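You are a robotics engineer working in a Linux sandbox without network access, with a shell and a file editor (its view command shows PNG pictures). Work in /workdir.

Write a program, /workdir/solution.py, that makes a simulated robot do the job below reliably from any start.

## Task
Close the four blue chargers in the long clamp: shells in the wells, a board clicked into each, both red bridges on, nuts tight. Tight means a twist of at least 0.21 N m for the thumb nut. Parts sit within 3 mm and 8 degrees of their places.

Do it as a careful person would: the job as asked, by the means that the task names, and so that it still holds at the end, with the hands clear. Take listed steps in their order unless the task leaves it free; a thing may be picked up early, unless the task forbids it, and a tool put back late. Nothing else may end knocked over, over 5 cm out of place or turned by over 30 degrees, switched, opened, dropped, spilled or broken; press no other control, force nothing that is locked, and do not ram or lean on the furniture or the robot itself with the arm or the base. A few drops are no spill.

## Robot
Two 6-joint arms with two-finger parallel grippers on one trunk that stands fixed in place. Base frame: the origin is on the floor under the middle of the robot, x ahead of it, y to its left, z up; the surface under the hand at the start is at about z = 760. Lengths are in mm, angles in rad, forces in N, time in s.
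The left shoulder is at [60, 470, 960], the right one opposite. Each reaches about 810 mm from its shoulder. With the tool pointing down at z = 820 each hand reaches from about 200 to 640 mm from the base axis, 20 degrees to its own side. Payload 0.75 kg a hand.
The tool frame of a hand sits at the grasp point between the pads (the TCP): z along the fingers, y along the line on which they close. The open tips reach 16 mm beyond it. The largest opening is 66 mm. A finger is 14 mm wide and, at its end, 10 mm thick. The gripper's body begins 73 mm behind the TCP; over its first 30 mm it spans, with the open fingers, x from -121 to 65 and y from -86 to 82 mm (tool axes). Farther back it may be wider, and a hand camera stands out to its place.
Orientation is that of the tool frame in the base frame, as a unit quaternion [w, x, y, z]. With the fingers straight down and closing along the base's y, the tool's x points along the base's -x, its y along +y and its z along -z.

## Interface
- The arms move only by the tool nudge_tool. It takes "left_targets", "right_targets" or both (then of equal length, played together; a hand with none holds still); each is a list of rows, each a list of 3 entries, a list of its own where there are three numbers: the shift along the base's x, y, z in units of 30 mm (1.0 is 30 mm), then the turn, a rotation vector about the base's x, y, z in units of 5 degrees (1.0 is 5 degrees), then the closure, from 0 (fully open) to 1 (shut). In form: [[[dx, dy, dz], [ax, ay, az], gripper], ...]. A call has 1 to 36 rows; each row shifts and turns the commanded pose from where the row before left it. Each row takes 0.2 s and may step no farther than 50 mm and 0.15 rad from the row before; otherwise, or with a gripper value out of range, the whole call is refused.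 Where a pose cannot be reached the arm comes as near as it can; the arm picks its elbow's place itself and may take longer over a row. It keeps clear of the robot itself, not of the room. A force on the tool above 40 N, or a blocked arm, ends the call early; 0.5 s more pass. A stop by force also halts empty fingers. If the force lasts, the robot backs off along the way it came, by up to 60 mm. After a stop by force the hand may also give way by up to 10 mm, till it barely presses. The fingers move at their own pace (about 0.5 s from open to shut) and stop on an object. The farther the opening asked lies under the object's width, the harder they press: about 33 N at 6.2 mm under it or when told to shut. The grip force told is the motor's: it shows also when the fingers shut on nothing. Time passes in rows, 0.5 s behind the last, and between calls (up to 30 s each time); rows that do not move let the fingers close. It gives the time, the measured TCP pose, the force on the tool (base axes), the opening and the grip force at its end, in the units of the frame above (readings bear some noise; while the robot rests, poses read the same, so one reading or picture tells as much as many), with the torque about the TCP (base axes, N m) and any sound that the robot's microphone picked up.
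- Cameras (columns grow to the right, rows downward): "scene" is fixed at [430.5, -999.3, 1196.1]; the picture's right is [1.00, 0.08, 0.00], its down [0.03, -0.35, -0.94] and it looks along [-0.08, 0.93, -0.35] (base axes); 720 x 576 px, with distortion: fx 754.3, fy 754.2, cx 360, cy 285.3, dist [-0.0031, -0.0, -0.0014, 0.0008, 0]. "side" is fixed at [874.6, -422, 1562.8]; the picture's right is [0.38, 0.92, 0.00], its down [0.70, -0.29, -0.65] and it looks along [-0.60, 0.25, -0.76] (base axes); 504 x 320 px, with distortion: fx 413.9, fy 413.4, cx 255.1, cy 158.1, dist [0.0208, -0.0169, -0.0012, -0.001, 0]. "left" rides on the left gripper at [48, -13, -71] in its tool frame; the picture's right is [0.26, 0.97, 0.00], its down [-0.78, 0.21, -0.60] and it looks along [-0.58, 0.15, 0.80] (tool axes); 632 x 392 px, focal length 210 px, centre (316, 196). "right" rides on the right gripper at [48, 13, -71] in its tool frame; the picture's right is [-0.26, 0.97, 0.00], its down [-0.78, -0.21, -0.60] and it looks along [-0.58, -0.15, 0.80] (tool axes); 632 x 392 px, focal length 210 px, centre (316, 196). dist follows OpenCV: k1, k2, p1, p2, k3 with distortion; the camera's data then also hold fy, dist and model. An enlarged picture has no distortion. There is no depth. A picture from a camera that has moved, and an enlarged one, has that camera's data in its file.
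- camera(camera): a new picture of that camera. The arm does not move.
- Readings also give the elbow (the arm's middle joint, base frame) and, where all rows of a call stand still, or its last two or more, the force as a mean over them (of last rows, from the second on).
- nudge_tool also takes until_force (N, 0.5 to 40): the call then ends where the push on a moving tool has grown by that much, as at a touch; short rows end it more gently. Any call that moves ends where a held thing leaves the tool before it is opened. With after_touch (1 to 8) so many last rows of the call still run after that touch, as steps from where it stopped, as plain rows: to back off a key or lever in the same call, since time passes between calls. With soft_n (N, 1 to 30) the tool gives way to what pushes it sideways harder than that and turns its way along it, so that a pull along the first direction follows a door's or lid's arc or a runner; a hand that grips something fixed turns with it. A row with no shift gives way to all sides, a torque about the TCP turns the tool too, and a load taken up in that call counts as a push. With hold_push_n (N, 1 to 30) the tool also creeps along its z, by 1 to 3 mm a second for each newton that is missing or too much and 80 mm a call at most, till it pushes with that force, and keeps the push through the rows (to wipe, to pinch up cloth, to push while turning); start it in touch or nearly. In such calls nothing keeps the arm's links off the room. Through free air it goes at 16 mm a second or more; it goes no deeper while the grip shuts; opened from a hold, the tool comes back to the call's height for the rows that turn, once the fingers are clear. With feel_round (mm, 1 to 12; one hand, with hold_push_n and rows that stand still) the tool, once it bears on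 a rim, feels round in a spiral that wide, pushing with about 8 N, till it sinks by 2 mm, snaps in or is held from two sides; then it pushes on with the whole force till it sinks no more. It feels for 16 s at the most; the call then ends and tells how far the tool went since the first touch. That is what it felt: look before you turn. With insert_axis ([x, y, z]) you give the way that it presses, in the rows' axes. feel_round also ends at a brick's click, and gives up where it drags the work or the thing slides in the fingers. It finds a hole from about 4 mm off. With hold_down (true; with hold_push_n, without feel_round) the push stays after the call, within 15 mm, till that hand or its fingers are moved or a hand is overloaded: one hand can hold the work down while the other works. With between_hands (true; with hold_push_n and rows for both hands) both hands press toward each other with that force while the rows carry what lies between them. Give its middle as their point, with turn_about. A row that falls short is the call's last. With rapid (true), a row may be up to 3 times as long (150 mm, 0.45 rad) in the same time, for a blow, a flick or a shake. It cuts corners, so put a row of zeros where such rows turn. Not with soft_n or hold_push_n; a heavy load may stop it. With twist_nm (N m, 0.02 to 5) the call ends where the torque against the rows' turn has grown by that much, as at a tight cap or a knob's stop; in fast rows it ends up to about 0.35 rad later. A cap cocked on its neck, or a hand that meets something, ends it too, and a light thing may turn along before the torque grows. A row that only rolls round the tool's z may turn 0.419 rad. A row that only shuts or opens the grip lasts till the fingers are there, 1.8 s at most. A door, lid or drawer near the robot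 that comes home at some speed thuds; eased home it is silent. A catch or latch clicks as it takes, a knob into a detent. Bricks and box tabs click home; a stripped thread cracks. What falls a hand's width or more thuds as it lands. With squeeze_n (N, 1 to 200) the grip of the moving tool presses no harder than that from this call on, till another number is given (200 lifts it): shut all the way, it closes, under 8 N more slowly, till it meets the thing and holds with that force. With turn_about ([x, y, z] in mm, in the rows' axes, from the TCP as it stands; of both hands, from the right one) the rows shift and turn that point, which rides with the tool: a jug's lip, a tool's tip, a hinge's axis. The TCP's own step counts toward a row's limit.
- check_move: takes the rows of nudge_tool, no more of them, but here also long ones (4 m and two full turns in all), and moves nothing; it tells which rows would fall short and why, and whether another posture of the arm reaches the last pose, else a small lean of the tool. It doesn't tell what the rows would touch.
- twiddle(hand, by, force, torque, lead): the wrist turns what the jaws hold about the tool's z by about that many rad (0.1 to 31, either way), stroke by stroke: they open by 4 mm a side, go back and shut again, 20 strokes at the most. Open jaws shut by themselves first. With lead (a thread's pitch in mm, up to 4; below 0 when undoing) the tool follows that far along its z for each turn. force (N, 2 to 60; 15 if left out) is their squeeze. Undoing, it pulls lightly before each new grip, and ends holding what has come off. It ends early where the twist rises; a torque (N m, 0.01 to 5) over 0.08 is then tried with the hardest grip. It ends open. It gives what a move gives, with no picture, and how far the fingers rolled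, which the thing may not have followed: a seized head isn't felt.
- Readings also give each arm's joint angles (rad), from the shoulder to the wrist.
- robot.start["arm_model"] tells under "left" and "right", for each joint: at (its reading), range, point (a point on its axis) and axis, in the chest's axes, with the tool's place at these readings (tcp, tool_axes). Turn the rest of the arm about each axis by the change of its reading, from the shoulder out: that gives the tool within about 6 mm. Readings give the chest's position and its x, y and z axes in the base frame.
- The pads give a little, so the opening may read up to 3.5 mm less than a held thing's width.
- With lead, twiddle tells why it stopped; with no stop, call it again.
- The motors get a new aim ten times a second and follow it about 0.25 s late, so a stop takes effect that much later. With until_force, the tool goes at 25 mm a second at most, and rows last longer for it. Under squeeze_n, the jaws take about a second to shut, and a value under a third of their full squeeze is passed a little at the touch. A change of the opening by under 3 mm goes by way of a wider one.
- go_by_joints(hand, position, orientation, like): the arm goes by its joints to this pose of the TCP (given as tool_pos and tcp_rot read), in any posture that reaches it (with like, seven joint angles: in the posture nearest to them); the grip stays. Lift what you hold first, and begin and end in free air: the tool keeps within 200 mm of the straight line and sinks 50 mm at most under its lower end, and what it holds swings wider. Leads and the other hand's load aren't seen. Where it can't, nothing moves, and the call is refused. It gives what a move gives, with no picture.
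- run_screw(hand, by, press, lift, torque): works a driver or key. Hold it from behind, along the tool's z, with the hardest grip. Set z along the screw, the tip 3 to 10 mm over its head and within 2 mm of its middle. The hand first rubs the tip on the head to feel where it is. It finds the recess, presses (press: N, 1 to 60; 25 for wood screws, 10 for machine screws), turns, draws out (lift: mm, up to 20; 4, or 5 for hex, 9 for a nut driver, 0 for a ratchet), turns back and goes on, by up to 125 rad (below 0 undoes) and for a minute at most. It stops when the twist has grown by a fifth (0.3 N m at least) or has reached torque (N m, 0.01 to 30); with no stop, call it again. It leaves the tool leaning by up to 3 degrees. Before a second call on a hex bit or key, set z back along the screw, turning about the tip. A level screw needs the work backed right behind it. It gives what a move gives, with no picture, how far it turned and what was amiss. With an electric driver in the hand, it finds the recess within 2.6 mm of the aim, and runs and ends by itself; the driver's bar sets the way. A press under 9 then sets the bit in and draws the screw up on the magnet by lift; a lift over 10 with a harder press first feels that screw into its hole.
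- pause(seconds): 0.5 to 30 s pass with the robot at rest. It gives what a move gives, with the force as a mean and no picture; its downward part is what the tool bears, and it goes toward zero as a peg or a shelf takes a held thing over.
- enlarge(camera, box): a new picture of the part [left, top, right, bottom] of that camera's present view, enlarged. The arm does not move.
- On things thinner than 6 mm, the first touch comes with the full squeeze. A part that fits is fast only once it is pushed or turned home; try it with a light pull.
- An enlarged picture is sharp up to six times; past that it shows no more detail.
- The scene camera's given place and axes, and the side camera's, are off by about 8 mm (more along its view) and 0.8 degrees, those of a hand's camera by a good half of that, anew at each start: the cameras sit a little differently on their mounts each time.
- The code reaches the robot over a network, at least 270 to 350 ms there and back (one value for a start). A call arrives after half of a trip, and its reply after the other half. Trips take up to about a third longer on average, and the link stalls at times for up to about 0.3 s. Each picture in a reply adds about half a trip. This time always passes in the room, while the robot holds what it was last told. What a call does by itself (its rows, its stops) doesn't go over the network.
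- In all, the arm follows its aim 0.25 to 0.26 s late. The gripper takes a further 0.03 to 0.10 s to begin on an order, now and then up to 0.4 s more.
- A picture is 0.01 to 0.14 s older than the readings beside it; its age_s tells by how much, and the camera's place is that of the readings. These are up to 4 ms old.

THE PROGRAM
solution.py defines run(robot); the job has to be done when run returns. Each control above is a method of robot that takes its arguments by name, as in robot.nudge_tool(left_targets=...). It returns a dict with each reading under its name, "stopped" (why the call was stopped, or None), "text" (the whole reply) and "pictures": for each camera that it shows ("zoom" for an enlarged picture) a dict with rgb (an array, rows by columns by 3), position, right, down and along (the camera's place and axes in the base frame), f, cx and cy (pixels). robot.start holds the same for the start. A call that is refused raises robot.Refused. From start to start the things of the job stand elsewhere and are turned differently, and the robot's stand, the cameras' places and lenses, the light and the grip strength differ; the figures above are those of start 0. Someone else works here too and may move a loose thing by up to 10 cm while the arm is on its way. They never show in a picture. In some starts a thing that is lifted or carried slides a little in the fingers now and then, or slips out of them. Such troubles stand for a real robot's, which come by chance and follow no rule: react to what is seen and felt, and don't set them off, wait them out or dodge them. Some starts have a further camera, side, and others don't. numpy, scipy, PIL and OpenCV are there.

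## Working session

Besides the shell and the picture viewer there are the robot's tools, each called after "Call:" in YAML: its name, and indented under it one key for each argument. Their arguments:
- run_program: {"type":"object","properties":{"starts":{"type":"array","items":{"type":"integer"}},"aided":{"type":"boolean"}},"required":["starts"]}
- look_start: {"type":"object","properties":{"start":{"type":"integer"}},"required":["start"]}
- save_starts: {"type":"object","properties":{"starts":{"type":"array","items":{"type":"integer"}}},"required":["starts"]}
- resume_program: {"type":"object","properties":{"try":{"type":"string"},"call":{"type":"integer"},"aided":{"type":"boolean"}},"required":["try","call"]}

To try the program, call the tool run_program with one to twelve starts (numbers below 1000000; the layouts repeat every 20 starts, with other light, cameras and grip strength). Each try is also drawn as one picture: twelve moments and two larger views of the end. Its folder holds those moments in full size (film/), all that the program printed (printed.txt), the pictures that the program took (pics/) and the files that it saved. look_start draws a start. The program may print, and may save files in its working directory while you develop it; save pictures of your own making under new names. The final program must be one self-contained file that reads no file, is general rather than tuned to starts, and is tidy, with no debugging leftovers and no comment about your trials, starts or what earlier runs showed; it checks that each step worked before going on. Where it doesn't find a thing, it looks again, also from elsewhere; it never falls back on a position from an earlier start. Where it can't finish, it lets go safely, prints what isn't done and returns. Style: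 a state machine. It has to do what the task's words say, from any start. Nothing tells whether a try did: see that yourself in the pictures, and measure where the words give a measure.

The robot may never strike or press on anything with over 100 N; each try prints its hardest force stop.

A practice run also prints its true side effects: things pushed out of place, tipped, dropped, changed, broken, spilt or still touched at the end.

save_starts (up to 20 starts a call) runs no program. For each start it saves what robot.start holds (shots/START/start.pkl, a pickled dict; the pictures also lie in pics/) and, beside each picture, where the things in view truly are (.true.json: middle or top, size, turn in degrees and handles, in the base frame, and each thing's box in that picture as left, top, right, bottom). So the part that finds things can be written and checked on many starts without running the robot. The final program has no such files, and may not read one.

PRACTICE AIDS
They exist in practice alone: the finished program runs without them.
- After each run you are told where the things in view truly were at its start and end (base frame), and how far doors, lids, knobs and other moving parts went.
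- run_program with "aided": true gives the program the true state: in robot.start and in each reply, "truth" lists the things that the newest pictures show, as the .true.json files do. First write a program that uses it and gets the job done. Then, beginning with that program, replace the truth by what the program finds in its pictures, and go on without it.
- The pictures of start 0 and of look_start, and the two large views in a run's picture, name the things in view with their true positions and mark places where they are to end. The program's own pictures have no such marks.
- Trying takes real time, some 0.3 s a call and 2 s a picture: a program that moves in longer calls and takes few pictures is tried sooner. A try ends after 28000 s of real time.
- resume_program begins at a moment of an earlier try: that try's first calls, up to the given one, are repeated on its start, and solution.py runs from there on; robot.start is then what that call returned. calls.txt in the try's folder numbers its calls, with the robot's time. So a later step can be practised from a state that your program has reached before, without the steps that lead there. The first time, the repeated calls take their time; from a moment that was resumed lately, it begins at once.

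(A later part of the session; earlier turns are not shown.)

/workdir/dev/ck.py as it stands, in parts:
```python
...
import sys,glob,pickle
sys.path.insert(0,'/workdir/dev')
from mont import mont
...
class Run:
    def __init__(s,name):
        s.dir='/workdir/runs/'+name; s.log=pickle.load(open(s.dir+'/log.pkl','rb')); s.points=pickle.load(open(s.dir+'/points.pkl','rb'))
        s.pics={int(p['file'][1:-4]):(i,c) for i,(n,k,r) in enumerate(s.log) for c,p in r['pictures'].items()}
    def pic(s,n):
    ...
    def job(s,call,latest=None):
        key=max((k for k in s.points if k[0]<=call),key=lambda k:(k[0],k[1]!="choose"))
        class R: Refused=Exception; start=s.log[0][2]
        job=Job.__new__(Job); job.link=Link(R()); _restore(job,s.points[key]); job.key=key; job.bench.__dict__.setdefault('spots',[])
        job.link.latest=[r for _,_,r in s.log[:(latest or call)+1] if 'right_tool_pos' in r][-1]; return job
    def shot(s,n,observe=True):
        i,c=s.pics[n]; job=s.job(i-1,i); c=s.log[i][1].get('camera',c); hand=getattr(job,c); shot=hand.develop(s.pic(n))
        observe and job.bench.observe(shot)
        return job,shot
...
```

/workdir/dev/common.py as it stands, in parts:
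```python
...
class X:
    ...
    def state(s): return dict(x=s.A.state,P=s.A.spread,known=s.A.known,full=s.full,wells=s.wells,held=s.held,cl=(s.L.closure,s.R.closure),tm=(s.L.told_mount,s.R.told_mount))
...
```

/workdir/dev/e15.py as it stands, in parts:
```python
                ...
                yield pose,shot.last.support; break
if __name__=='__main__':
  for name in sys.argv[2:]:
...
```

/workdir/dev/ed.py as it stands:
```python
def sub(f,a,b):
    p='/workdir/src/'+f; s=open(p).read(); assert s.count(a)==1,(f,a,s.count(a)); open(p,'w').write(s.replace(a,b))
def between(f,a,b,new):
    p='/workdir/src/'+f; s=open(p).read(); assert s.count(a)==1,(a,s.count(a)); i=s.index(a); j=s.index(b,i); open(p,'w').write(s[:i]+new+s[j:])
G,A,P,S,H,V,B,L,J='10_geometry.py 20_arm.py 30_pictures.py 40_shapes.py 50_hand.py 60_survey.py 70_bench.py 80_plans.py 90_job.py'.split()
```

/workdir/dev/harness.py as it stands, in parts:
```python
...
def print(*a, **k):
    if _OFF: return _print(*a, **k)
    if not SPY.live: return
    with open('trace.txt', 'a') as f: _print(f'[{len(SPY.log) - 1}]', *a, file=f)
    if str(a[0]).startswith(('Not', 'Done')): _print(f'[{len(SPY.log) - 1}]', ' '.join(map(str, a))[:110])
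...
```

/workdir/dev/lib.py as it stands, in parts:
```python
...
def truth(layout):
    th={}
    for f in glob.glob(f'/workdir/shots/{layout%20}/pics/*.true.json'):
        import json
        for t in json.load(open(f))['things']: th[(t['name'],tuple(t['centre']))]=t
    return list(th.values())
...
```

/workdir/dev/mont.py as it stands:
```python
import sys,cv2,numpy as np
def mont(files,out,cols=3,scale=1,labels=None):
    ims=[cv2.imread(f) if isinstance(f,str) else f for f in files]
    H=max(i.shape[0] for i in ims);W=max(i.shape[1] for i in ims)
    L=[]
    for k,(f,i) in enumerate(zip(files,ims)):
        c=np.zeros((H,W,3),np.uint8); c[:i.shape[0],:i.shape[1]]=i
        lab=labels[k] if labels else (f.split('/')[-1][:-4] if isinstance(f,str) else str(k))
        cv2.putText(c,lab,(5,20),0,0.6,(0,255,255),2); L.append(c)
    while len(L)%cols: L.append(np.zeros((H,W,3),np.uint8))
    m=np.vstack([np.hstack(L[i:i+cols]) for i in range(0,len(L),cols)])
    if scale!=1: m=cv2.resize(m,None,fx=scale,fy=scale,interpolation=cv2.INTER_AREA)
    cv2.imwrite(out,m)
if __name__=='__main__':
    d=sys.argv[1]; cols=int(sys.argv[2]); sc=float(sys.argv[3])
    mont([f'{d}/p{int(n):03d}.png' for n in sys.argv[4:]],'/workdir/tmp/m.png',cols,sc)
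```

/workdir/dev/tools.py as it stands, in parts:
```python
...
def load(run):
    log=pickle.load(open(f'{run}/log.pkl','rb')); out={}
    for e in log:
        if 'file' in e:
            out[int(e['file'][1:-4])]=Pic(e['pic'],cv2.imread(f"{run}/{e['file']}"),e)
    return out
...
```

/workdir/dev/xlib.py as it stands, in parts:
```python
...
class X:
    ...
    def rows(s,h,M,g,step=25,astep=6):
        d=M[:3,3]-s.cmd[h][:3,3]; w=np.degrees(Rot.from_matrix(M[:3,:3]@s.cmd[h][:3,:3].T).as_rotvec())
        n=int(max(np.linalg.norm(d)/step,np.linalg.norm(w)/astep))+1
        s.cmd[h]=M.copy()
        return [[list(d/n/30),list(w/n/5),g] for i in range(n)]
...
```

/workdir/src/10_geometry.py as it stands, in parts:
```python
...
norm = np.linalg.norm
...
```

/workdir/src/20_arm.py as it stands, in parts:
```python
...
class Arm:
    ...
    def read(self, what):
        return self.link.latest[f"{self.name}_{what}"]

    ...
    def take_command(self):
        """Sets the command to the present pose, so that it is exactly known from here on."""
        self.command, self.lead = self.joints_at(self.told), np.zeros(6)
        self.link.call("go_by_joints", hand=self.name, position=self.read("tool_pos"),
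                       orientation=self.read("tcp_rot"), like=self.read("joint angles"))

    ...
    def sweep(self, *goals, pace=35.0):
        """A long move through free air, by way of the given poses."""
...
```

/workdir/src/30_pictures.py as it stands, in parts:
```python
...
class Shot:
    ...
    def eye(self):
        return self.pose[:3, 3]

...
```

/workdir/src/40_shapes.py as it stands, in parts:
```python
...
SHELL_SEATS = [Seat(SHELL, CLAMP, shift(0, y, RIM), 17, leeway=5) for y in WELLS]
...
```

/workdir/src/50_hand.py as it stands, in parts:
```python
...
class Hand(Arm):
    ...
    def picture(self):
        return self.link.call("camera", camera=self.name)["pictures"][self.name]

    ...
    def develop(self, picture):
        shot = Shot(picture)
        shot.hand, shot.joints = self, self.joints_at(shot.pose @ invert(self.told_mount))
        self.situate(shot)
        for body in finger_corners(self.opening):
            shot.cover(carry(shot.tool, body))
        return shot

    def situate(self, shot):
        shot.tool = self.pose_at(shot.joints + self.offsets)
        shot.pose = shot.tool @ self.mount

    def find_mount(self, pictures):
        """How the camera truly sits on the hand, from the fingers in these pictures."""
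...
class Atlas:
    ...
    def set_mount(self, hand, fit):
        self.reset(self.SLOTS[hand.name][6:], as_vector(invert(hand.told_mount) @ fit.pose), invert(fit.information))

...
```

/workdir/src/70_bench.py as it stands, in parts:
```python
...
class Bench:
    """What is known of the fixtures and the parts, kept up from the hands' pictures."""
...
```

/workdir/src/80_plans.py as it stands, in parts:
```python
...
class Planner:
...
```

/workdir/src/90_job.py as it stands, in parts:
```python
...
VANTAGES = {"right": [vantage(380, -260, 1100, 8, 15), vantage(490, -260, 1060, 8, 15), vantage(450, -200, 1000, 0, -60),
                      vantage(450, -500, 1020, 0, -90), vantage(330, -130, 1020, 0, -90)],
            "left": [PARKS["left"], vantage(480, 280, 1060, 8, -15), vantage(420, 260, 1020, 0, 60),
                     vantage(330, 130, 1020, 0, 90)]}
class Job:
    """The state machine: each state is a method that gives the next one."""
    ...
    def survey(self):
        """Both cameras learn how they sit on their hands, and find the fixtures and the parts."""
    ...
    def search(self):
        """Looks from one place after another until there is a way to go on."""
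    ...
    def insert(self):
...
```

```bash
cd /workdir; cat > dev/e16.py <<'E'
"""survey offline: errors of the loose parts, in the clamp's frame"""
import sys; sys.path.insert(0,'/workdir/dev')
from ck import *
class Fake:
    Refused=KeyError
    def __init__(s,R): s.R=R; s.i=0; s.start=s.fill(R.log[0][2])
    def fill(s,r): return {**r,'pictures':{c:{**p,'rgb':cv2.imread(s.R.dir+'/'+p['file'])[:,:,::-1]} for c,p in r['pictures'].items()}}
    def __getattr__(s,name):
        def f(**k):
            s.i+=1; n,_,r=s.R.log[s.i]; assert n==name,(n,name); return s.fill(r)
        return f
Planner.well_order=lambda s:SHELL_SEATS
_p=print; print=lambda *a,**k:None
if __name__=='__main__':
  for name in sys.argv[1:]:
    R=Run(name); job=Job(Fake(R)); job.survey(); T=truth(int(name.split('start')[1])%20)
    last=R.job(max(k[0] for k in R.points)); out=[]
    for p in job.bench.parts:
        if p.carrier is None:
            d=min(norm(np.subtract(t['centre'][:2],p.local[:2,3])) for t in T if p.kind.name in t['name'])
            out.append(f'{p.kind.name[0]}{d:.0f}')
    _p(name,len(job.bench.atlas.known),*sorted(out),flush=True)
E
L=$(ls runs | grep -E '^03[49]_'); timeout 560 python3 dev/e16.py $L > tmp/e16a.txt 2>&1; cat tmp/e16a.txt
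```

```text
034_start180 2 b29 b9 n3 n6
034_start183 2 b4 b8 n12 n4
034_start184 2 b19 b8 n6 n8
034_start185 2 b6 b8 n6 n8
034_start187 2 b9 b9 n6 n9
034_start190 2 b26 b7 b9 n5 n7
034_start191 2 b2 b7 n1 n3
034_start193 2 b1 b3 n2 n4
034_start195 2 b3 b3 n3 n3
034_start196 2 b2 b5 n4 n5
034_start197 2 b10 b13 n13 n7
034_start199 2 b2 b2 n3 n3
039_start1001 2 b2 b6 n8 n9
039_start1002 2 b4 b5 n3 n5
039_start1003 2 b4 b5 n4
039_start1004 2 b16 b5 n3 n5
039_start1006 1 b22 b22 n38 n6 n7
039_start1007 2 b30 b71 b8 n13 n8 n85
039_start1008 2 b12 b4 n18 n3
039_start1009 2 b10 b8 n152 n4 n5
039_start1012 2 b3 b4 n3 n4
039_start1014 2 b4 b9 n1 n4
039_start1016 2 b7 b8 n5 n9
039_start1018 2 b6 b8 n6 n7
```

```bash
cd /workdir; cat > dev/e17.py <<'E'
from e16 import *
import e16,ck
_sp=Bench.spot
def spot(b,shot,kind,**k):
    n=len(b.parts); _sp(b,shot,kind,**k)
    for p in b.parts[n:]: _p('   ',shot.hand.name,shot.eye.round(),p.kind.name,p.local[:2,3].round(),f'{shot.last.support:.2f}')
Bench.spot=spot
_ob=Bench.observe
def observe(b,shot):
    _ob(b,shot); _p(shot.hand.name,[(f.name,b.atlas.state[b.atlas.SLOTS[f.name]].round()) for f in b.atlas.known],np.degrees(shot.hand.offsets).round(1))
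Bench.observe=observe
for name in sys.argv[1:]:
    R=Run(name); job=Job(Fake(R)); job.survey(); last=R.job(max(k[0] for k in R.points)); _p('end',last.bench.atlas.state[24:].round(),np.degrees(last.left.offsets).round(1),np.degrees(last.right.offsets).round(1)); _p()
E
cd dev; python3 e17.py 039_start1006 039_start1007 039_start1009 2>&1 | cut -c1-200; cd ..; python3 - <<'E'
import sys; sys.path.insert(0,'dev')
from mont import mont
import pickle
fs=[]
for s in (1006,1007,1009):
    log=pickle.load(open(f'runs/039_start{s}/log.pkl','rb'))
    f=[log[0][2]['pictures']['left']['file']]+[p['file'] for n,k,r in log[1:8] for p in r['pictures'].values()][:2]
    fs+=[f'runs/039_start{s}/'+x for x in f]
mont(fs,'tmp/m.png',3,0.9)
E
```

```text
Traceback (most recent call last):
  File "/workdir/dev/e17.py", line 13, in <module>
    R=Run(name); job=Job(Fake(R)); job.survey(); last=R.job(max(k[0] for k in R.points)); _p('end',last.bench.atlas.state[24:].round(),np.degrees(last.left.offsets).round(1),np.degrees(last.right.offs
                                   ~~~~~~~~~~^^
  File "<string>", line 1312, in survey
  File "/workdir/dev/e17.py", line 10, in observe
    _ob(b,shot); _p(shot.hand.name,[(f.name,b.atlas.state[b.atlas.SLOTS[f.name]].round()) for f in b.atlas.known],np.degrees(shot.hand.offsets).round(1))
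                 ^^
NameError: name '_p' is not defined. Did you mean: 'np'?
```

View /workdir/tmp/m.png

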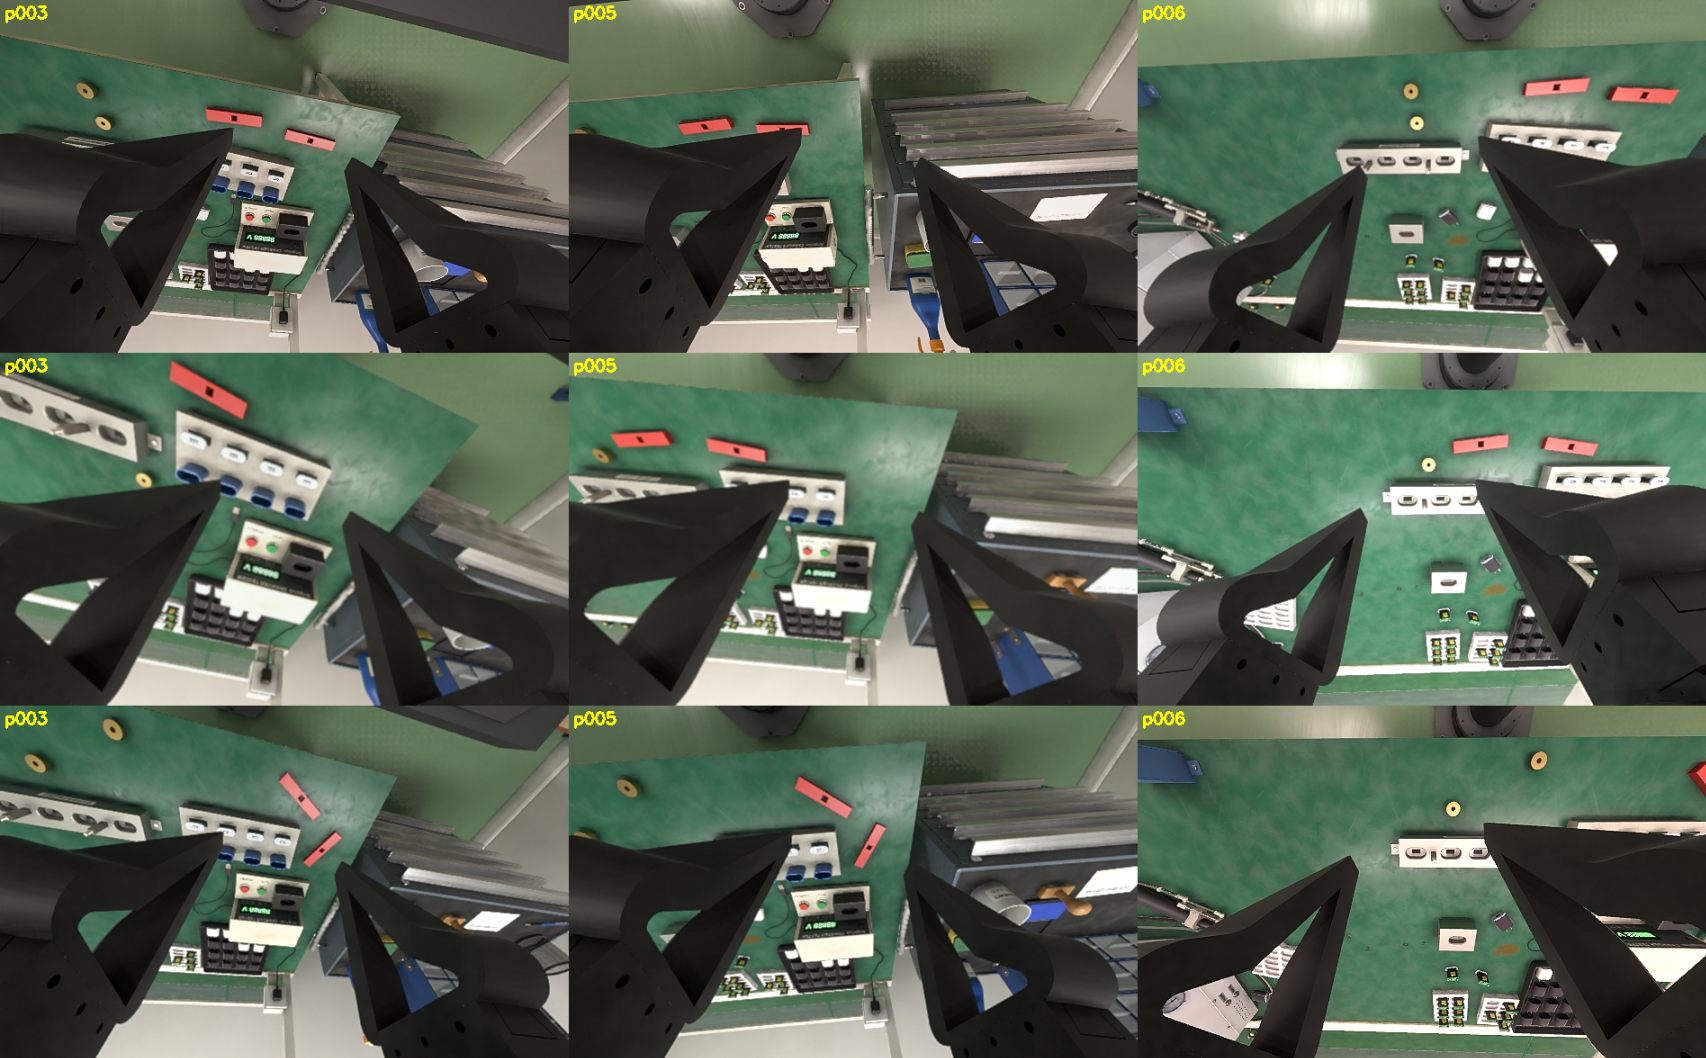

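```bash
cd /workdir/dev; sed -i 's/^import e16,ck/import e16,ck; _p=e16._p/' e17.py; python3 e17.py 039_start1006 039_start1007 039_start1009 2>&1 | cut -c1-200
```

```text
left [] [0. 0. 0. 0. 0. 0.]
left [] [0. 0. 0. 0. 0. 0.]
    left [ 230.   53. 1142.] bridge [387. 155.] 1.00
    left [ 230.   53. 1142.] bridge [379.  -6.] 1.00
    left [ 230.   53. 1142.] nut [ 396. -268.] 0.78
right [('clamp', array([ 504., -329.,    1.]))] [ 0.  -0.1 -0.1 -2.   0.2 -0. ]
right [('clamp', array([ 506., -331.,   -0.]))] [ 0.  -0.  -0.2 -2.  -0.1  1.6]
right [('clamp', array([ 513., -337.,   -1.]))] [ 0.1  0.3 -0.3 -2.8 -0.6  2.4]
right [('clamp', array([ 512., -337.,   -1.]))] [ 0.1  0.3 -0.4 -2.9 -0.4  2.3]
    right [ 356. -300. 1155.] nut [ 435. -295.] 0.43
    right [ 356. -300. 1155.] nut [ 374. -302.] 0.43
end [ 513. -336.   -0.  502.  -25.   -6.] [ 0.6  0.4 -0.4 -0.  -1.8 -4.2] [ 0.9  0.1 -0.  -3.7 -0.7  2.9]

left [] [0. 0. 0. 0. 0. 0.]
left [] [0. 0. 0. 0. 0. 0.]
    left [ 323.  180. 1101.] bridge [349.  83.] 0.93
    left [ 251.  299. 1144.] bridge [316. -71.] 0.86
    left [ 251.  299. 1144.] nut [ 343. -165.] 0.46
right [] [0. 0. 0. 0. 0. 0.]
right [] [0. 0. 0. 0. 0. 0.]
right [('tray', array([438., 148.,   1.])), ('clamp', array([ 457., -172.,    1.]))] [-0.1 -0.1 -0.   2.9  0.3 -0.3]
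right [('tray', array([432., 148.,   1.])), ('clamp', array([ 454., -172.,    1.]))] [-0.1 -0.1  0.1  2.9  0.5 -0.9]
    right [ 288.  -60. 1114.] bridge [ 345. -126.] 1.00
    right [ 288.  -60. 1114.] nut [525. -41.] 1.00
    right [ 288.  -60. 1114.] nut [ 386. -228.] 1.00
end [ 466. -187.   -1.  459.  129.    1.] [-0.5  0.2 -0.3  2.4 -3.4  3.4] [-2.   0.1 -0.4  2.7  0.7 -0.3]

left [('tray', array([448., 163.,   4.]))] [ 0.   0.   0.  -2.2  0.5 -0.1]
left [('tray', array([447., 162.,   1.]))] [ 0.  -0.1  0.2 -2.6  0.7 -2.4]
    left [ 240.  198. 1183.] bridge [332. 272.] 0.33
    left [ 240.  198. 1183.] nut [ 377. -203.] 1.00
    left [ 240.  198. 1183.] nut [296. -60.] 1.00
    left [ 248.  308. 1152.] bridge [437. 356.] 0.83
right [('tray', array([447., 162.,   1.])), ('clamp', array([ 457., -167.,    1.]))] [-0.   0.1  0.2  0.7  1.2 -0.1]
right [('tray', array([447., 162.,   1.])), ('clamp', array([ 451., -174.,    1.]))] [-0.  -0.1  0.2  1.2  2.1  0.4]
right [('tray', array([443., 157.,   0.])), ('clamp', array([ 453., -179.,    0.]))] [-0.3  0.   0.2  0.9  2.2  0.8]
right [('tray', array([443., 157.,   0.])), ('clamp', array([ 453., -179.,    0.]))] [-0.3  0.1  0.1  0.8  2.2  0.8]
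    right [ 237.  -55. 1119.] nut [446. -34.] 0.76
end [ 454. -182.   -0.  453.  151.    4.] [ 1.5  0.2  0.  -3.3  0.3 -2. ] [-0.6  0.6 -0.6  0.8  2.9  1. ]
```

```bash
cd /workdir/dev; cat > /tmp/e.py <<'E'
from ed import *
between(J,'        for hand, count in ((self.left, 1), (self.right, 3)):','        self.open_seats[:4]','''        shots = []
        for hand, count in ((self.left, 1), (self.right, 3)):
            pictures = [self.link.robot.start["pictures"][hand.name]]
            hand.take_command()
            for pose in VANTAGES[hand.name][:count]:
                hand.sweep(pose)
                pictures.append(hand.picture())
            self.bench.atlas.set_mount(hand, hand.find_mount(pictures))
            shots = [hand.develop(picture) for picture in pictures] + shots
        for step in (self.bench.observe, self.bench.take_stock):
            for shot in shots:
                shot.hand.situate(shot)
                step(shot)
''')
E
PYTHONPATH=. python3 /tmp/e.py; cd ..; sed -i 's/_p(name,len(job.bench.atlas.known),/_p(name,len(job.bench.atlas.known),int(job.left.offsets.any()),/' dev/e16.py; L=$(ls runs | grep -E '^03[49]_'); timeout 560 python3 dev/e16.py $L > tmp/e16b.txt 2>&1; paste tmp/e16a.txt tmp/e16b.txt | column -t -s$'\t'
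```

```text
bash: column: command not found
```

```bash
cd /workdir; paste tmp/e16a.txt tmp/e16b.txt | expand -t 50
```

```text
034_start180 2 b29 b9 n3 n6                       034_start180 2 1 b10 b12 n5 n6
034_start183 2 b4 b8 n12 n4                       034_start183 2 1 b4 b5 n4 n5
034_start184 2 b19 b8 n6 n8                       034_start184 2 1 b4 b6 n6 n7
034_start185 2 b6 b8 n6 n8                        034_start185 2 1 b3 b6 n6 n6
034_start187 2 b9 b9 n6 n9                        034_start187 2 1 b3 b7 n3 n5
034_start190 2 b26 b7 b9 n5 n7                    034_start190 2 1 b2 b3 n3 n3
034_start191 2 b2 b7 n1 n3                        034_start191 2 1 b2 b2 n2 n2
034_start193 2 b1 b3 n2 n4                        034_start193 2 1 b5 b7 n4 n5
034_start195 2 b3 b3 n3 n3                        034_start195 2 1 b3 b4 n3 n3
034_start196 2 b2 b5 n4 n5                        034_start196 2 1 b5 b6 n6 n8
034_start197 2 b10 b13 n13 n7                     034_start197 2 1 b3 b4 n3 n4
034_start199 2 b2 b2 n3 n3                        034_start199 2 1 b3 b4 n4 n5
039_start1001 2 b2 b6 n8 n9                       039_start1001 2 1 b2 b2 n3 n3
039_start1002 2 b4 b5 n3 n5                          missed p0 clamp s0.59/164
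039_start1003 2 b4 b5 n4                          039_start1002 2 1 b2 b4 n3 n4
039_start1004 2 b16 b5 n3 n5                      039_start1003 2 1 b5 b5 n4
039_start1006 1 b22 b22 n38 n6 n7                 039_start1004 2 1 b4 b4 n4 n5
039_start1007 2 b30 b71 b8 n13 n8 n85             039_start1006 1 0 b8 b8 n38 n6 n7
039_start1008 2 b12 b4 n18 n3                     039_start1007 2 1 b4 b4 n3 n4
039_start1009 2 b10 b8 n152 n4 n5                 039_start1008 2 1 b4 b4 n3 n4
039_start1012 2 b3 b4 n3 n4                       039_start1009 2 1 b10 b8 n7 n7
039_start1014 2 b4 b9 n1 n4                       039_start1012 2 1 b2 b3 n3 n3
039_start1016 2 b7 b8 n5 n9                       039_start1014 2 1 b5 b7 n4 n7
039_start1018 2 b6 b8 n6 n7                       039_start1016 2 1 b2 b3 n3 n5
                                                  039_start1018 2 1 b6 b8 n10 n7
```

```bash
cd /workdir; cat dev/s12.py; python3 dev/s12.py 039_start1009 264 270; python3 dev/s12.py 039_start1007 1166 1173;  grep -E "^\[(1171|118[0-9])\]" runs/039_start1007/trace.txt | cut -c1-220; python3 - <<'E'
import pickle
log=pickle.load(open('runs/039_start1009/log.pkl','rb')); print(log[268][1]); print(log[268][2]['text'][:900])
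E
```

```text
import pickle,sys,numpy as np
np.set_printoptions(precision=2,suppress=True,linewidth=200)
n,a,b=sys.argv[1],int(sys.argv[2]),int(sys.argv[3])
log=pickle.load(open(f'runs/{n}/log.pkl','rb'))
for i in range(a,min(b+1,len(log))):
    name,k,r=log[i]
    if 'right_tool_pos' not in r: continue
    rows=k.get('right_targets')
    d=f"n{len(rows)} g{rows[-1][2]:.1f}" if rows else name[:7]
    T=[t for t in r.get('truth',[]) if abs(t['centre'][0]-r['right_tool_pos'][0])<12 and abs(t['centre'][1]-r['right_tool_pos'][1])<50 and 'clamp' not in t['name']]
    s=' '.join(f"{t['name'][-5:-3]}{t['centre'][0]%100:.0f},{-t['centre'][1]%100:.0f},{t['centre'][2]%100:.0f}y{t['yaw']:.0f}t{t['tilt']}" for t in T)
    print(i,d,*r['right_tool_pos'],'q%.2f'%r['right_joint angles'][-1],'w',r['right_width'],r['right_finger_force'],'F',*r['right_contact_force'],'T',*r['right_ft_torque'],r.get('heard') or '',s)
264 nudge_t 302.8 -399.3 1087.9 q1.30 w 32.9 0.0 F 1.6 0.2 -0.2 T 0.03 -0.01 0.0  
265 nudge_t 302.8 -399.3 1087.9 q1.30 w 32.9 0.0 F 0.8 0.6 -0.1 T 0.05 -0.02 -0.01  
266 nudge_t 302.8 -399.3 1087.9 q1.30 w 32.9 0.0 F 0.5 0.1 0.5 T 0.0 0.01 -0.02  
267 nudge_t 302.7 -399.3 1088.0 q1.30 w 32.9 0.0 F 0.9 0.1 -0.3 T 0.01 -0.01 -0.04  
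268 nudge_t 302.7 -399.3 1088.0 q1.30 w 32.9 0.1 F 0.9 1.0 0.7 T -0.1 0.05 0.0  
269 nudge_t 302.7 -399.4 1087.8 q1.30 w 32.9 0.0 F 0.4 0.2 0.2 T -0.05 0.05 -0.03  
270 nudge_t 302.7 -399.4 1087.8 q1.30 w 32.9 0.0 F 0.7 0.3 0.7 T -0.04 0.06 -0.03  
1166 n3 g0.4 531.2 -48.0 789.3 q-2.25 w 41.2 0.1 F -6.2 -8.0 2.2 T -0.14 0.14 0.0  
1167 n3 g0.4 533.4 -45.5 788.6 q-2.24 w 41.2 0.1 F 0.3 0.6 2.3 T -0.17 0.04 -0.07  
1168 n3 g0.4 532.5 -45.9 787.8 q-2.25 w 41.2 0.1 F 12.5 11.9 6.1 T -0.77 0.92 -0.04  
1169 n3 g0.4 532.4 -45.8 787.8 q-2.26 w 41.2 0.0 F 0.7 -0.8 4.2 T -0.39 0.54 0.13  
1170 n3 g0.4 532.3 -45.7 787.7 q-2.26 w 41.2 0.0 F 2.2 0.7 7.7 T -0.66 0.77 0.1  
1171 n3 g0.4 532.4 -45.8 787.7 q-2.26 w 41.2 0.0 F 5.1 2.0 9.3 T -0.79 0.98 0.05  
1172 n3 g0.4 532.5 -45.8 787.7 q-2.25 w 41.2 0.1 F 2.2 1.0 10.5 T -0.75 0.95 0.11  
1173 n3 g0.4 530.5 -47.9 789.1 q-2.25 w 41.2 0.0 F -0.5 -2.2 -2.9 T 0.05 -0.03 0.13  
[1171]    lower n9 met=True [0.0 -1.1 z13.9 F2] [-0.3 -1.7 z9.7 F2] [2.3 0.9 z9.1 F2] [1.4 0.4 z8.2 F6] [1.3 0.5 z8.2 F4] [1.1 0.7 z8.1 F8] [1.2 0.6 z8.1 F9]
[1171] Trouble: the fingers met something over the nut.
[1185]    lower n7 met=False [-0.0 -0.1 z30.0 F2] [-0.6 -2.5 z17.8 F1] [0.0 -1.3 z14.6 F2] [-0.2 -1.4 z9.3 F2] [0.2 0.4 z7.5 F2] [0.4 0.8 z7.1 F3] [-1.1 -0.0 z0.4 F2]
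{'left_targets': [[[0.0, 0.0, 0.0], [0.0, 0.0, 0.0], 0.5], [[0.0, 0.0, 0.0], [0.0, 0.0, 0.0], 0.5], [[0.0, 0.0, 0.0], [0.0, 0.0, 0.0], 0.5]]}
t: 472.6
left_tool_pos: [465.4, -78.2, 819.6]
left_tcp_rot: [0.248, 0.694, -0.639, 0.222]
left_contact_force: [-6.6, 7.3, 0.1]
left_mean force: [-7.98, 9.94, 10.23]
left_ft_torque: [-0.03, -0.21, 0.08]
left_width: 32.7
left_finger_force: 0.0
left_joint angles: [0.805, 1.101, 0.0, 0.696, 0.593, 0.913, 2.19]
left_elbow: [265.9, 257.6, 1042.9]
right_tool_pos: [302.7, -399.3, 1088.0]
right_tcp_rot: [0.027, 0.486, 0.873, 0.023]
right_contact_force: [0.9, 1.0, 0.7]
right_mean force: [0.29, 0.26, 0.17]
right_ft_torque: [-0.1, 0.05, 0.0]
right_width: 32.9
right_finger_force: 0.1
right_joint angles: [0.288, -0.393, 0.0, 1.873, -0.005, 1.592, 1.302]
right_elbow: [2.5, -488.0, 1261.3]
left joints allow a turn about the tool's z of: [5.236, -0.873]
chest position: [-0.1, -0.1, 959.9]
chest axes: [[1.0, 0.0, 0.0], [0.0, 1.0, 0.0], [0.0, 0.0, 1.0]]
stops so far: 1, the hardest at 40 N
stopped in row 1
```

```bash
cd /workdir; grep -E "rolls|pop|Trouble|==" runs/039_start1016/trace.txt | tail -42 | cut -c1-190; echo; awk '{n=substr($1,2)+0; if(n>300&&n<900)print}' runs/039_start1009/trace.txt | grep -E "Trouble|==|load" | cut -c1-150
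```

```text
[325] Trouble: the board stopped 37 mm over its seat.
[347] Trouble: the board stopped 35 mm over its seat.
[385] == 6 board right cost 12 tilt 8 along -1 from (384 45 811) to clamp (0 -29 29)
[436] == 7 board left cost 18 tilt 4 along -0 from (386 104 811) to tray (-27 -30 22)
[479] == 7 board right cost 0 tilt 0 along 0 from (384 -19 811) to clamp (0 -101 29)
[534] == 8 bridge right cost 0 tilt 0 along 0 from (276 -54 775) to clamp (0 65 43)
[571] Trouble: the bridge stopped 5 mm over its seat.
[596] == 9 bridge right cost 1 tilt 0 along 0 from (314 -159 775) to clamp (0 -65 43)
[634] == 10 nut right cost 0 tilt 0 along 0 from (261 -232 776) to clamp (0 65 59)
[714]    rolls 7 4 | 1 | 1 | 6 | 1 | 6 | 7 | -1 | 3 1 2 9 6 3 4 5 6 6 3 5 6 8 1 5 7 | 8 9 15 twist 0.000 grip 12.7
[740]    heard pop
[744]    rolls 7 3 13 14 18 24 14 19 23 18 23 18 24 20 13 18 8 9 8 20 24 23 20 16 -4 twist 0.000 grip 21.8
[770] A board popped under the load; the nut was slackened and the board pressed home again.
[790]    rolls 8 | 8 8 13 twist 0.000 grip 12.2
[809]    heard pop
[814]    rolls 8 2 16 11 13 12 16 13 15 18 19 24 18 25 25 17 15 -3 twist 0.000 grip 21.5
[843] A board popped under the load; the nut was slackened and the board pressed home again.
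[865]    rolls 9 | 5 8 12 twist 0.000 grip 12.2
[882]    heard pop
[887]    rolls 9 2 10 17 12 12 13 15 14 11 18 17 17 19 15 -7 twist 0.000 grip 21.3
[913] A board popped under the load; the nut was slackened and the board pressed home again.
[935]    rolls 10 | 8 10 11 twist 0.000 grip 12.4
[979]    rolls 10 -1 2 1 1 -1 15 23 19 23 17 16 18 20 22 22 21 24 20 20 23 15 20 25 26 18 23 20 13 15 8 25 28 23 31 26 21 35 twist 0.245 grip 20.5
[980] == 11 nut right cost 4 tilt 0 along 0 from (463 -268 776) to clamp (0 -65 59)
[1044]    rolls 7 2 | -5 | 2 | 7 | -1 | 3 | 6 | 0 | 7 | 10 10 twist 0.000 grip 12.7
[1077]    heard pop
[1082]    rolls 7 -0 12 9 13 8 13 10 17 20 12 19 19 19 18 22 21 20 23 22 23 23 24 23 24 22 25 24 27 28 19 -7 twist 0.000 grip 21.7
[1106] A board popped under the load; the nut was slackened and the board pressed home again.
[1124]    rolls 8 | 15 13 twist 0.000 grip 12.5
[1147]    heard pop
[1152]    rolls 8 5 8 15 16 13 16 18 13 17 15 18 21 18 17 16 21 21 24 20 17 -6 twist 0.000 grip 21.3
[1180] A board popped under the load; the nut was slackened and the board pressed home again.
[1199]    rolls 9 | 15 18 twist 0.000 grip 12.1
[1229]    heard pop
[1232]    rolls 9 4 3 -0 2 -2 16 18 18 18 19 18 19 17 20 20 20 20 19 22 27 26 25 27 25 24 28 twist 0.253 grip 21.6
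[1255] A board popped under the load; the nut was slackened and the board pressed home again.
[1275]    rolls 10 | 4 14 9 twist 0.253 grip 12.7
[1280]    heard pop
[1285]    rolls 10 0 17 -9 twist 0.000 grip 21.5
[1311] A board popped under the load; the nut was slackened and the board pressed home again.
[1329]    rolls 11 | 8 12 twist 0.000 grip 11.8
[1364]    rolls 11 4 3 -1 7 -2 12 22 16 18 17 19 17 18 18 21 25 18 18 20 20 21 23 22 22 24 27 24 26 twist 0.238 grip 21.4

[310] == 4 board right cost 24 tilt 24 along -2 from (422 63 811) to clamp (0 101 29)
[327]    load p36 True s0.82/62 slid (0.4 0.1 0.4 -0.2 0.0 0.0) w15.8 
[349] Trouble: the board stopped 32 mm over its seat.
[351]    load p37 True s0.87/62 slid (0.3 -0.2 0.7 0.9 0.0 -0.0) w15.8 
[396] == 5 board left cost 38 tilt 0 along 0 from (421 122 811) to tray (-27 -90 22)
[415]    load p40 True s0.81/79 slid (0.4 0.5 0.2 0.4 0.2 0.0) w15.7 
[431] Trouble: the board stopped 15 mm over its seat.
[433]    load p41 True s0.82/79 slid (0.1 -0.1 0.3 -0.3 -0.0 -0.1) w15.7 
[451] Trouble: the board stopped 15 mm over its seat.
[453]    load p42 True s0.87/79 slid (-0.2 -0.4 0.1 -0.7 -0.0 -0.1) w15.7 
[474] == 5 board right cost 25 tilt 24 along -2 from (428 61 810) to clamp (0 29 29)
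[495]    load p45 True s0.76/62 slid (0.3 -0.5 0.5 -1.9 0.0 0.1) w15.9 
[509] Trouble: the board stopped 32 mm over its seat.
[511]    load p46 True s0.75/64 slid (0.1 0.2 0.2 1.1 0.0 -0.0) w15.9 
[555] == 6 board left cost 39 tilt 0 along 0 from (422 180 811) to tray (-27 -90 22)
[574]    load p49 True s0.86/72 slid (0.6 0.4 0.3 -0.1 -0.2 -0.3) w15.7 
[583] Trouble: the board stopped 15 mm over its seat.
[585]    load p50 True s0.79/76 slid (-0.6 -0.4 -0.3 -0.1 -0.2 -0.1) w15.7 
[606] == 6 board right cost 25 tilt 24 along -2 from (428 60 810) to clamp (0 -29 29)
[624]    load p53 True s0.86/64 slid (0.3 -0.6 0.6 -1.3 0.0 0.1) w15.8 
[637] Trouble: the board stopped 32 mm over its seat.
[639]    load p54 True s0.88/64 slid (0.1 0.4 0.1 2.3 0.0 0.0) w15.8 
[683] == 7 board left cost 39 tilt 0 along 0 from (420 240 811) to tray (-27 -90 22)
[702]    load p57 True s0.77/79 slid (0.1 -0.1 1.0 0.2 0.2 0.1) w16.0 
[718] Trouble: the board stopped 15 mm over its seat.
[720]    load p58 True s0.82/79 slid (0.4 0.2 0.3 -0.5 0.3 0.1) w16.0 
[729] Trouble: the board stopped 18 mm over its seat.
[731]    load p59 True s0.78/79 slid (-0.1 0.3 0.9 0.1 0.1 -0.0) w16.0 
[752] == 7 board right cost 27 tilt 24 along -2 from (431 60 810) to clamp (0 -101 29)
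[769]    load p62 True s0.79/64 slid (0.2 0.3 0.9 -0.1 0.0 -0.0) w16.0 
[782] Trouble: the board stopped 33 mm over its seat.
[784]    load p63 True s0.83/64 slid (0.1 0.1 0.5 0.1 -0.0 0.0) w16.0 
[821] == 8 bridge left cost 14 tilt 0 along 0 from (332 272 774) to None (330 20 774)
[836]    load p66 True s1.00/94 slid (0.5 -0.1 -0.5 0.2 0.0 -0.0) w21.1 
[850] == 8 bridge right cost 0 tilt 0 along 0 from (331 19 774) to clamp (0 65 43)
[868]    load p69 True s0.98/94 slid (0.7 0.2 -0.0 0.5 0.1 -0.3) w21.5 
[892] == 9 bridge left cost 15 tilt 0 along 0 from (437 356 774) to None (330 20 774)
```

```bash
cd /workdir; cat > dev/s24.py <<'E'
"""twist drops with and without a pop"""
import glob,pickle,sys,numpy as np
from scipy.spatial.transform import Rotation
P=[];N=[];other=[]
for d in sorted(glob.glob('runs/03[149]*')):
    log=pickle.load(open(d+'/log.pkl','rb')); prev=None; tw=[]
    for i,(name,k,r) in enumerate(log):
        if 'right_tool_pos' not in r: continue
        q=r['right_joint angles']; rows=k.get('right_targets')
        roll=rows and len(rows)==1 and r['right_width']>25 and r['right_width']<30 and r['right_finger_force']>15 and rows[0][2]==1 and 0<-rows[0][1][2]<1.3 and r['right_tool_pos'][2]>840 and abs(np.array(rows[0][0])).max()<1e-3
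        pop='pop' in str(r.get('heard'))
        if roll:
            w,x,y,z=r['right_tcp_rot']; R=Rotation.from_quat([x,y,z,w]).as_matrix(); t=-R[:,2]@r['right_ft_torque']
            if len(tw)>=3 or pop: (P if pop else N).append((np.mean(tw[-3:]) if tw else 0,t,q[6]-prev[6],d[5:],i))
            tw.append(t)
        else:
            if pop: other.append((d[5:],i,name,len(rows or []),r['right_width']))
            tw=[]
        prev=q
print(len(P),len(N)); print('pops',' '.join(f'{a*100:.0f}>{b*100:.0f}/{c*100:.0f}' for a,b,c,*_ in P))
print('drops',[(round(a*100),round(b*100),round(c*100),d,i) for a,b,c,d,i in N if a>.11 and b<.06]); print(other)
E
python3 dev/s24.py; grep -n -B3 -A3 "not clicked" runs/034_start196/trace.txt | head -20 | cut -c1-220
```

```text
112 2866
pops 21>14/5 24>15/6 21>18/4 19>15/3 21>13/5 34>19/8 14>15/4 18>12/4 28>25/6 25>17/4 25>19/4 31>24/6 27>15/5 22>16/5 24>17/3 24>17/5 21>16/4 24>22/5 17>17/4 22>14/5 29>17/3 21>15/5 21>14/4 16>17/5 41>35/7 21>18/5 18>15/4 36>24/8 23>16/5 23>14/5 23>16/5 16>16/4 26>20/4 26>19/5 19>14/4 23>18/4 24>14/4 15>13/4 14>13/4 22>8/6 22>13/4 23>20/5 21>15/4 23>18/5 21>16/4 19>16/4 20>17/5 20>15/4 22>16/5 18>16/4 18>14/4 22>17/4 19>14/4 17>14/3 23>17/5 16>12/4 21>14/5 16>14/5 18>7/4 18>13/4 13>15/4 16>21/3 21>15/4 18>13/3 18>12/5 16>10/4 17>11/4 14>13/9 17>14/4 15>15/4 16>9/5 21>13/4 27>19/4 27>15/5 23>18/4 26>18/4 23>20/5 22>17/4 22>18/4 24>20/5 19>12/5 24>18/4 21>13/4 21>15/5 18>13/4 19>14/4 18>13/4 15>14/4 16>10/4 15>16/4 27>19/4 19>10/4 21>15/4 26>21/4 23>10/5 19>11/5 22>22/4 23>20/5 18>16/5 20>16/5 20>18/4 20>13/5 21>16/6 21>15/5 20>17/5 27>22/5 22>16/4 22>15/4 18>15/4 27>19/4 21>17/5 0>17/9
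drops [(14, 5, 4, '034_start197', 1297), (18, 3, 5, '039_start1008', 808), (14, 2, 5, '039_start1009', 1492), (12, 4, 5, '039_start1012', 915), (13, 5, 10, '039_start1014', 764), (12, 0, 5, '039_start1014', 912)]
[('039_start1016', 1229, 'nudge_tool', 3, 40.8)]
48-[295]    lower n12 met=True [0.3 0.3 z9.3 F3] [0.7 0.6 z7.9 F6] [0.8 0.6 z6.9 F9] [1.3 0.8 z6.8 F13] [1.5 1.1 z6.6 F16] [1.6 1.2 z6.6 F18] [1.9 1.6 z6.5 F20]
49-[310]    lower n11 met=True [-0.0 -0.8 z14.6 F1] [0.3 -0.6 z12.5 F3] [0.2 1.1 z9.8 F2] [1.1 0.9 z6.9 F2] [1.4 0.9 z6.8 F10] [1.5 1.2 z7.0 F16] [1.8 1.2 z6.9 F21]
50-[315]    confirm p34 board True s1.00/48 moved (-1.6 -0.5 0.5 -0.4 -0.0 0.2) at (0.3 102.7 29.5) 
51:[315] Trouble: a board is not clicked home.
52-[329]    lower n9 met=True [-0.5 -0.0 z16.4 F1] [-0.6 -0.1 z14.5 F2] [-0.1 0.1 z10.8 F3] [0.7 0.5 z8.2 F3] [1.0 0.5 z6.9 F6] [1.9 1.2 z6.7 F12] [2.1 1.4 z6.5 F19]
53-[343]    lower n10 met=True [-0.2 0.2 z16.1 F2] [-0.3 -0.9 z11.7 F1] [-0.7 0.1 z9.4 F2] [0.1 1.9 z7.0 F2] [0.5 1.9 z6.6 F12] [0.6 1.9 z6.6 F15] [0.6 1.7 z6.7 F19]
54-[348]    confirm p35 board True s1.00/53 moved (0.4 -0.0 -0.2 0.1 -0.1 0.6) at (0.7 102.7 29.3) 
55:[348] Trouble: a board is not clicked home.
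56-[364]    lower n11 met=True [0.3 0.3 z13.9 F2] [-1.3 0.5 z10.9 F1] [-0.2 0.6 z8.3 F3] [-0.4 0.3 z6.8 F10] [0.1 0.7 z6.7 F13] [0.3 1.0 z6.5 F18] [0.6 1.1 z6.4 F23]
57-[378]    lower n10 met=True [0.1 1.1 z16.6 F4] [0.7 0.1 z12.5 F2] [-0.2 -0.5 z8.8 F1] [0.3 -0.3 z7.1 F6] [0.9 -0.2 z6.9 F12] [1.0 -0.1 z6.7 F17] [1.3 -0.0 z6.7 F23]
58-[383]    confirm p36 board True s1.00/48 moved (-0.0 -0.1 0.1 -0.3 -0.1 -0.4) at (0.6 102.6 29.4) 
59:[383] Trouble: a board is not clicked home.
60-[398]    lower n10 met=True [0.2 -0.5 z14.6 F2] [0.4 -0.5 z12.6 F2] [0.7 -0.3 z9.5 F4] [0.1 -0.7 z7.0 F5] [1.1 -0.3 z6.9 F15] [1.1 0.0 z6.8 F18] [1.3 0.1 z6.8 F21]
61-[411]    lower n9 met=True [0.7 0.5 z19.0 F3] [-0.5 0.1 z15.4 F3] [-0.2 0.8 z13.1 F3] [-1.0 -0.2 z9.0 F1] [0.3 -1.3 z7.1 F5] [0.8 -1.0 z7.0 F15] [1.3 -0.8 z6.9 F20]
62-[416]    confirm p37 board True s1.00/50 moved (-0.0 0.3 0.0 0.2 -0.1 0.5) at (0.6 102.9 29.4) 
63:[416] Trouble: a board is not clicked home.
64-[430]    lower n9 met=True [0.8 0.5 z18.1 F3] [-0.2 -0.5 z13.8 F1] [0.2 0.2 z11.8 F3] [0.3 0.3 z9.2 F3] [0.5 0.2 z6.8 F6] [1.1 0.5 z6.6 F15] [1.5 1.0 z6.7 F19]
65-[444]    lower n10 met=True [0.8 1.0 z14.8 F3] [1.8 1.7 z13.1 F3] [-0.5 -0.7 z11.6 F2] [-1.2 0.1 z9.0 F2] [-0.3 0.7 z7.0 F5] [0.1 0.8 z6.8 F14] [0.6 1.3 z6.7 F20]
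66-[449]    confirm p38 board True s1.00/51 moved (0.0 0.0 0.1 -0.0 -0.1 -0.1) at (0.6 102.9 29.5) 
67:[449] Trouble: a board is not clicked home.
```

```bash
cd /workdir; python3 - <<'E'
import glob,re,collections
L=[]
for f in sorted(glob.glob('runs/03[149]*/trace.txt')):
    T=open(f).read(); parts=re.split(r'== (1[01]) nut',T); c=collections.Counter()
    for k,t in zip(parts[1::2],parts[2::2]):
        if 'rolls' in t: c[k]+=t.count('heard pop')
    L+=list(c.values()); print(f[5:-10],dict(c),end='; ')
print(); print(sorted(collections.Counter(L).items()))
E
```

```text
031_start161 {'10': 1, '11': 0}; 031_start162 {}; 031_start163 {'10': 0, '11': 3}; 031_start165 {'10': 1, '11': 1}; 031_start166 {}; 031_start167 {'10': 2, '11': 1}; 031_start168 {'10': 0, '11': 3}; 031_start169 {}; 031_start172 {'10': 1, '11': 8}; 031_start174 {'10': 3, '11': 1}; 031_start178 {}; 031_start179 {'10': 0, '11': 3}; 034_start180 {'10': 4, '11': 0}; 034_start183 {'10': 0, '11': 1}; 034_start184 {'10': 0, '11': 0}; 034_start185 {'10': 1, '11': 0}; 034_start187 {'10': 5, '11': 0}; 034_start190 {'10': 0, '11': 2}; 034_start191 {'10': 2, '11': 0}; 034_start193 {'10': 4, '11': 6}; 034_start195 {'10': 0, '11': 18}; 034_start196 {}; 034_start197 {'10': 9, '11': 0}; 034_start199 {'10': 0, '11': 1}; 039_start1001 {'10': 8, '11': 0}; 039_start1002 {'10': 1, '11': 0}; 039_start1003 {'10': 0, '11': 0}; 039_start1004 {'10': 0, '11': 0}; 039_start1006 {'10': 3, '11': 0}; 039_start1007 {'10': 1, '11': 2}; 039_start1008 {'10': 0, '11': 0}; 039_start1009 {'10': 0, '11': 4}; 039_start1012 {'10': 1, '11': 2}; 039_start1014 {'10': 3, '11': 0}; 039_start1016 {'10': 3, '11': 4}; 039_start1018 {'10': 0, '11': 0}; 
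[(0, 28), (1, 12), (2, 5), (3, 7), (4, 4), (5, 1), (6, 1), (8, 2), (9, 1), (18, 1)]
```

```bash
cd /workdir; python3 - <<'E'
import glob,re,pickle,numpy as np
for d in sorted(glob.glob('runs/034*')):
    T=open(d+'/trace.txt').read(); m=re.search(r'\[(\d+)\] == 11 nut',T)
    if not m: continue
    i0=int(m.group(1)); log=pickle.load(open(d+'/log.pkl','rb'))
    if 'truth' not in log[i0][2]: print(d,'no truth'); continue
    p=[r for _,_,r in log[:i0+1] if 'right_tool_pos' in r][-1]['right_tool_pos']; seq=[]
    for i in range(i0-6,len(log)):
        for t in log[i][2].get('truth',[]):
            if 'nut' in t['name'] and np.linalg.norm(np.subtract(t['centre'][:2],p[:2]))<30 and t['centre'][2]>840:
                v=(t['yaw'],t['centre'][2])
                if not seq or seq[-1][1]!=v: seq.append((round(log[i][2].get('t',0)),v))
                tl=log[i][2].get('t',0) or tl
    print(d[5:],seq,tl)
E
```

```text
034_start180 [(1631, (-147.0, 847.0)), (1632, (-150.0, 847.0))] 1917.4
034_start183 [(1118, (-129.0, 847.0)), (1119, (-131.0, 847.0)), (1120, (-134.0, 847.0))] 1522.8
034_start184 [(1573, (21.0, 847.0)), (1574, (18.0, 847.0)), (1575, (16.0, 847.0))] 2745.0
034_start185 [(1702, (120.0, 847.0)), (1703, (118.0, 847.0)), (1705, (117.0, 847.0))] 1991.4
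034_start187 [] 1991.4
034_start190 [(1287, (21.0, 847.0)), (1288, (20.0, 847.0)), (1289, (17.0, 847.0))] 1823.9
034_start191 [(1479, (86.0, 847.0)), (1480, (84.0, 847.0)), (1482, (83.0, 847.0))] 1711.3
034_start193 [(1586, (-163.0, 847.0)), (1587, (-166.0, 847.0)), (1588, (-168.0, 847.0))] 2544.9
034_start195 [(1372, (134.0, 847.0)), (1374, (132.0, 847.0)), (1375, (130.0, 847.0))] 3690.4
034_start197 [(2543, (-12.0, 847.0)), (2544, (-14.0, 847.0)), (2546, (-15.0, 847.0))] 2834.3
034_start199 [(1547, (-165.0, 847.0)), (1548, (-167.0, 847.0)), (1550, (-170.0, 847.0))] 1941.8
```

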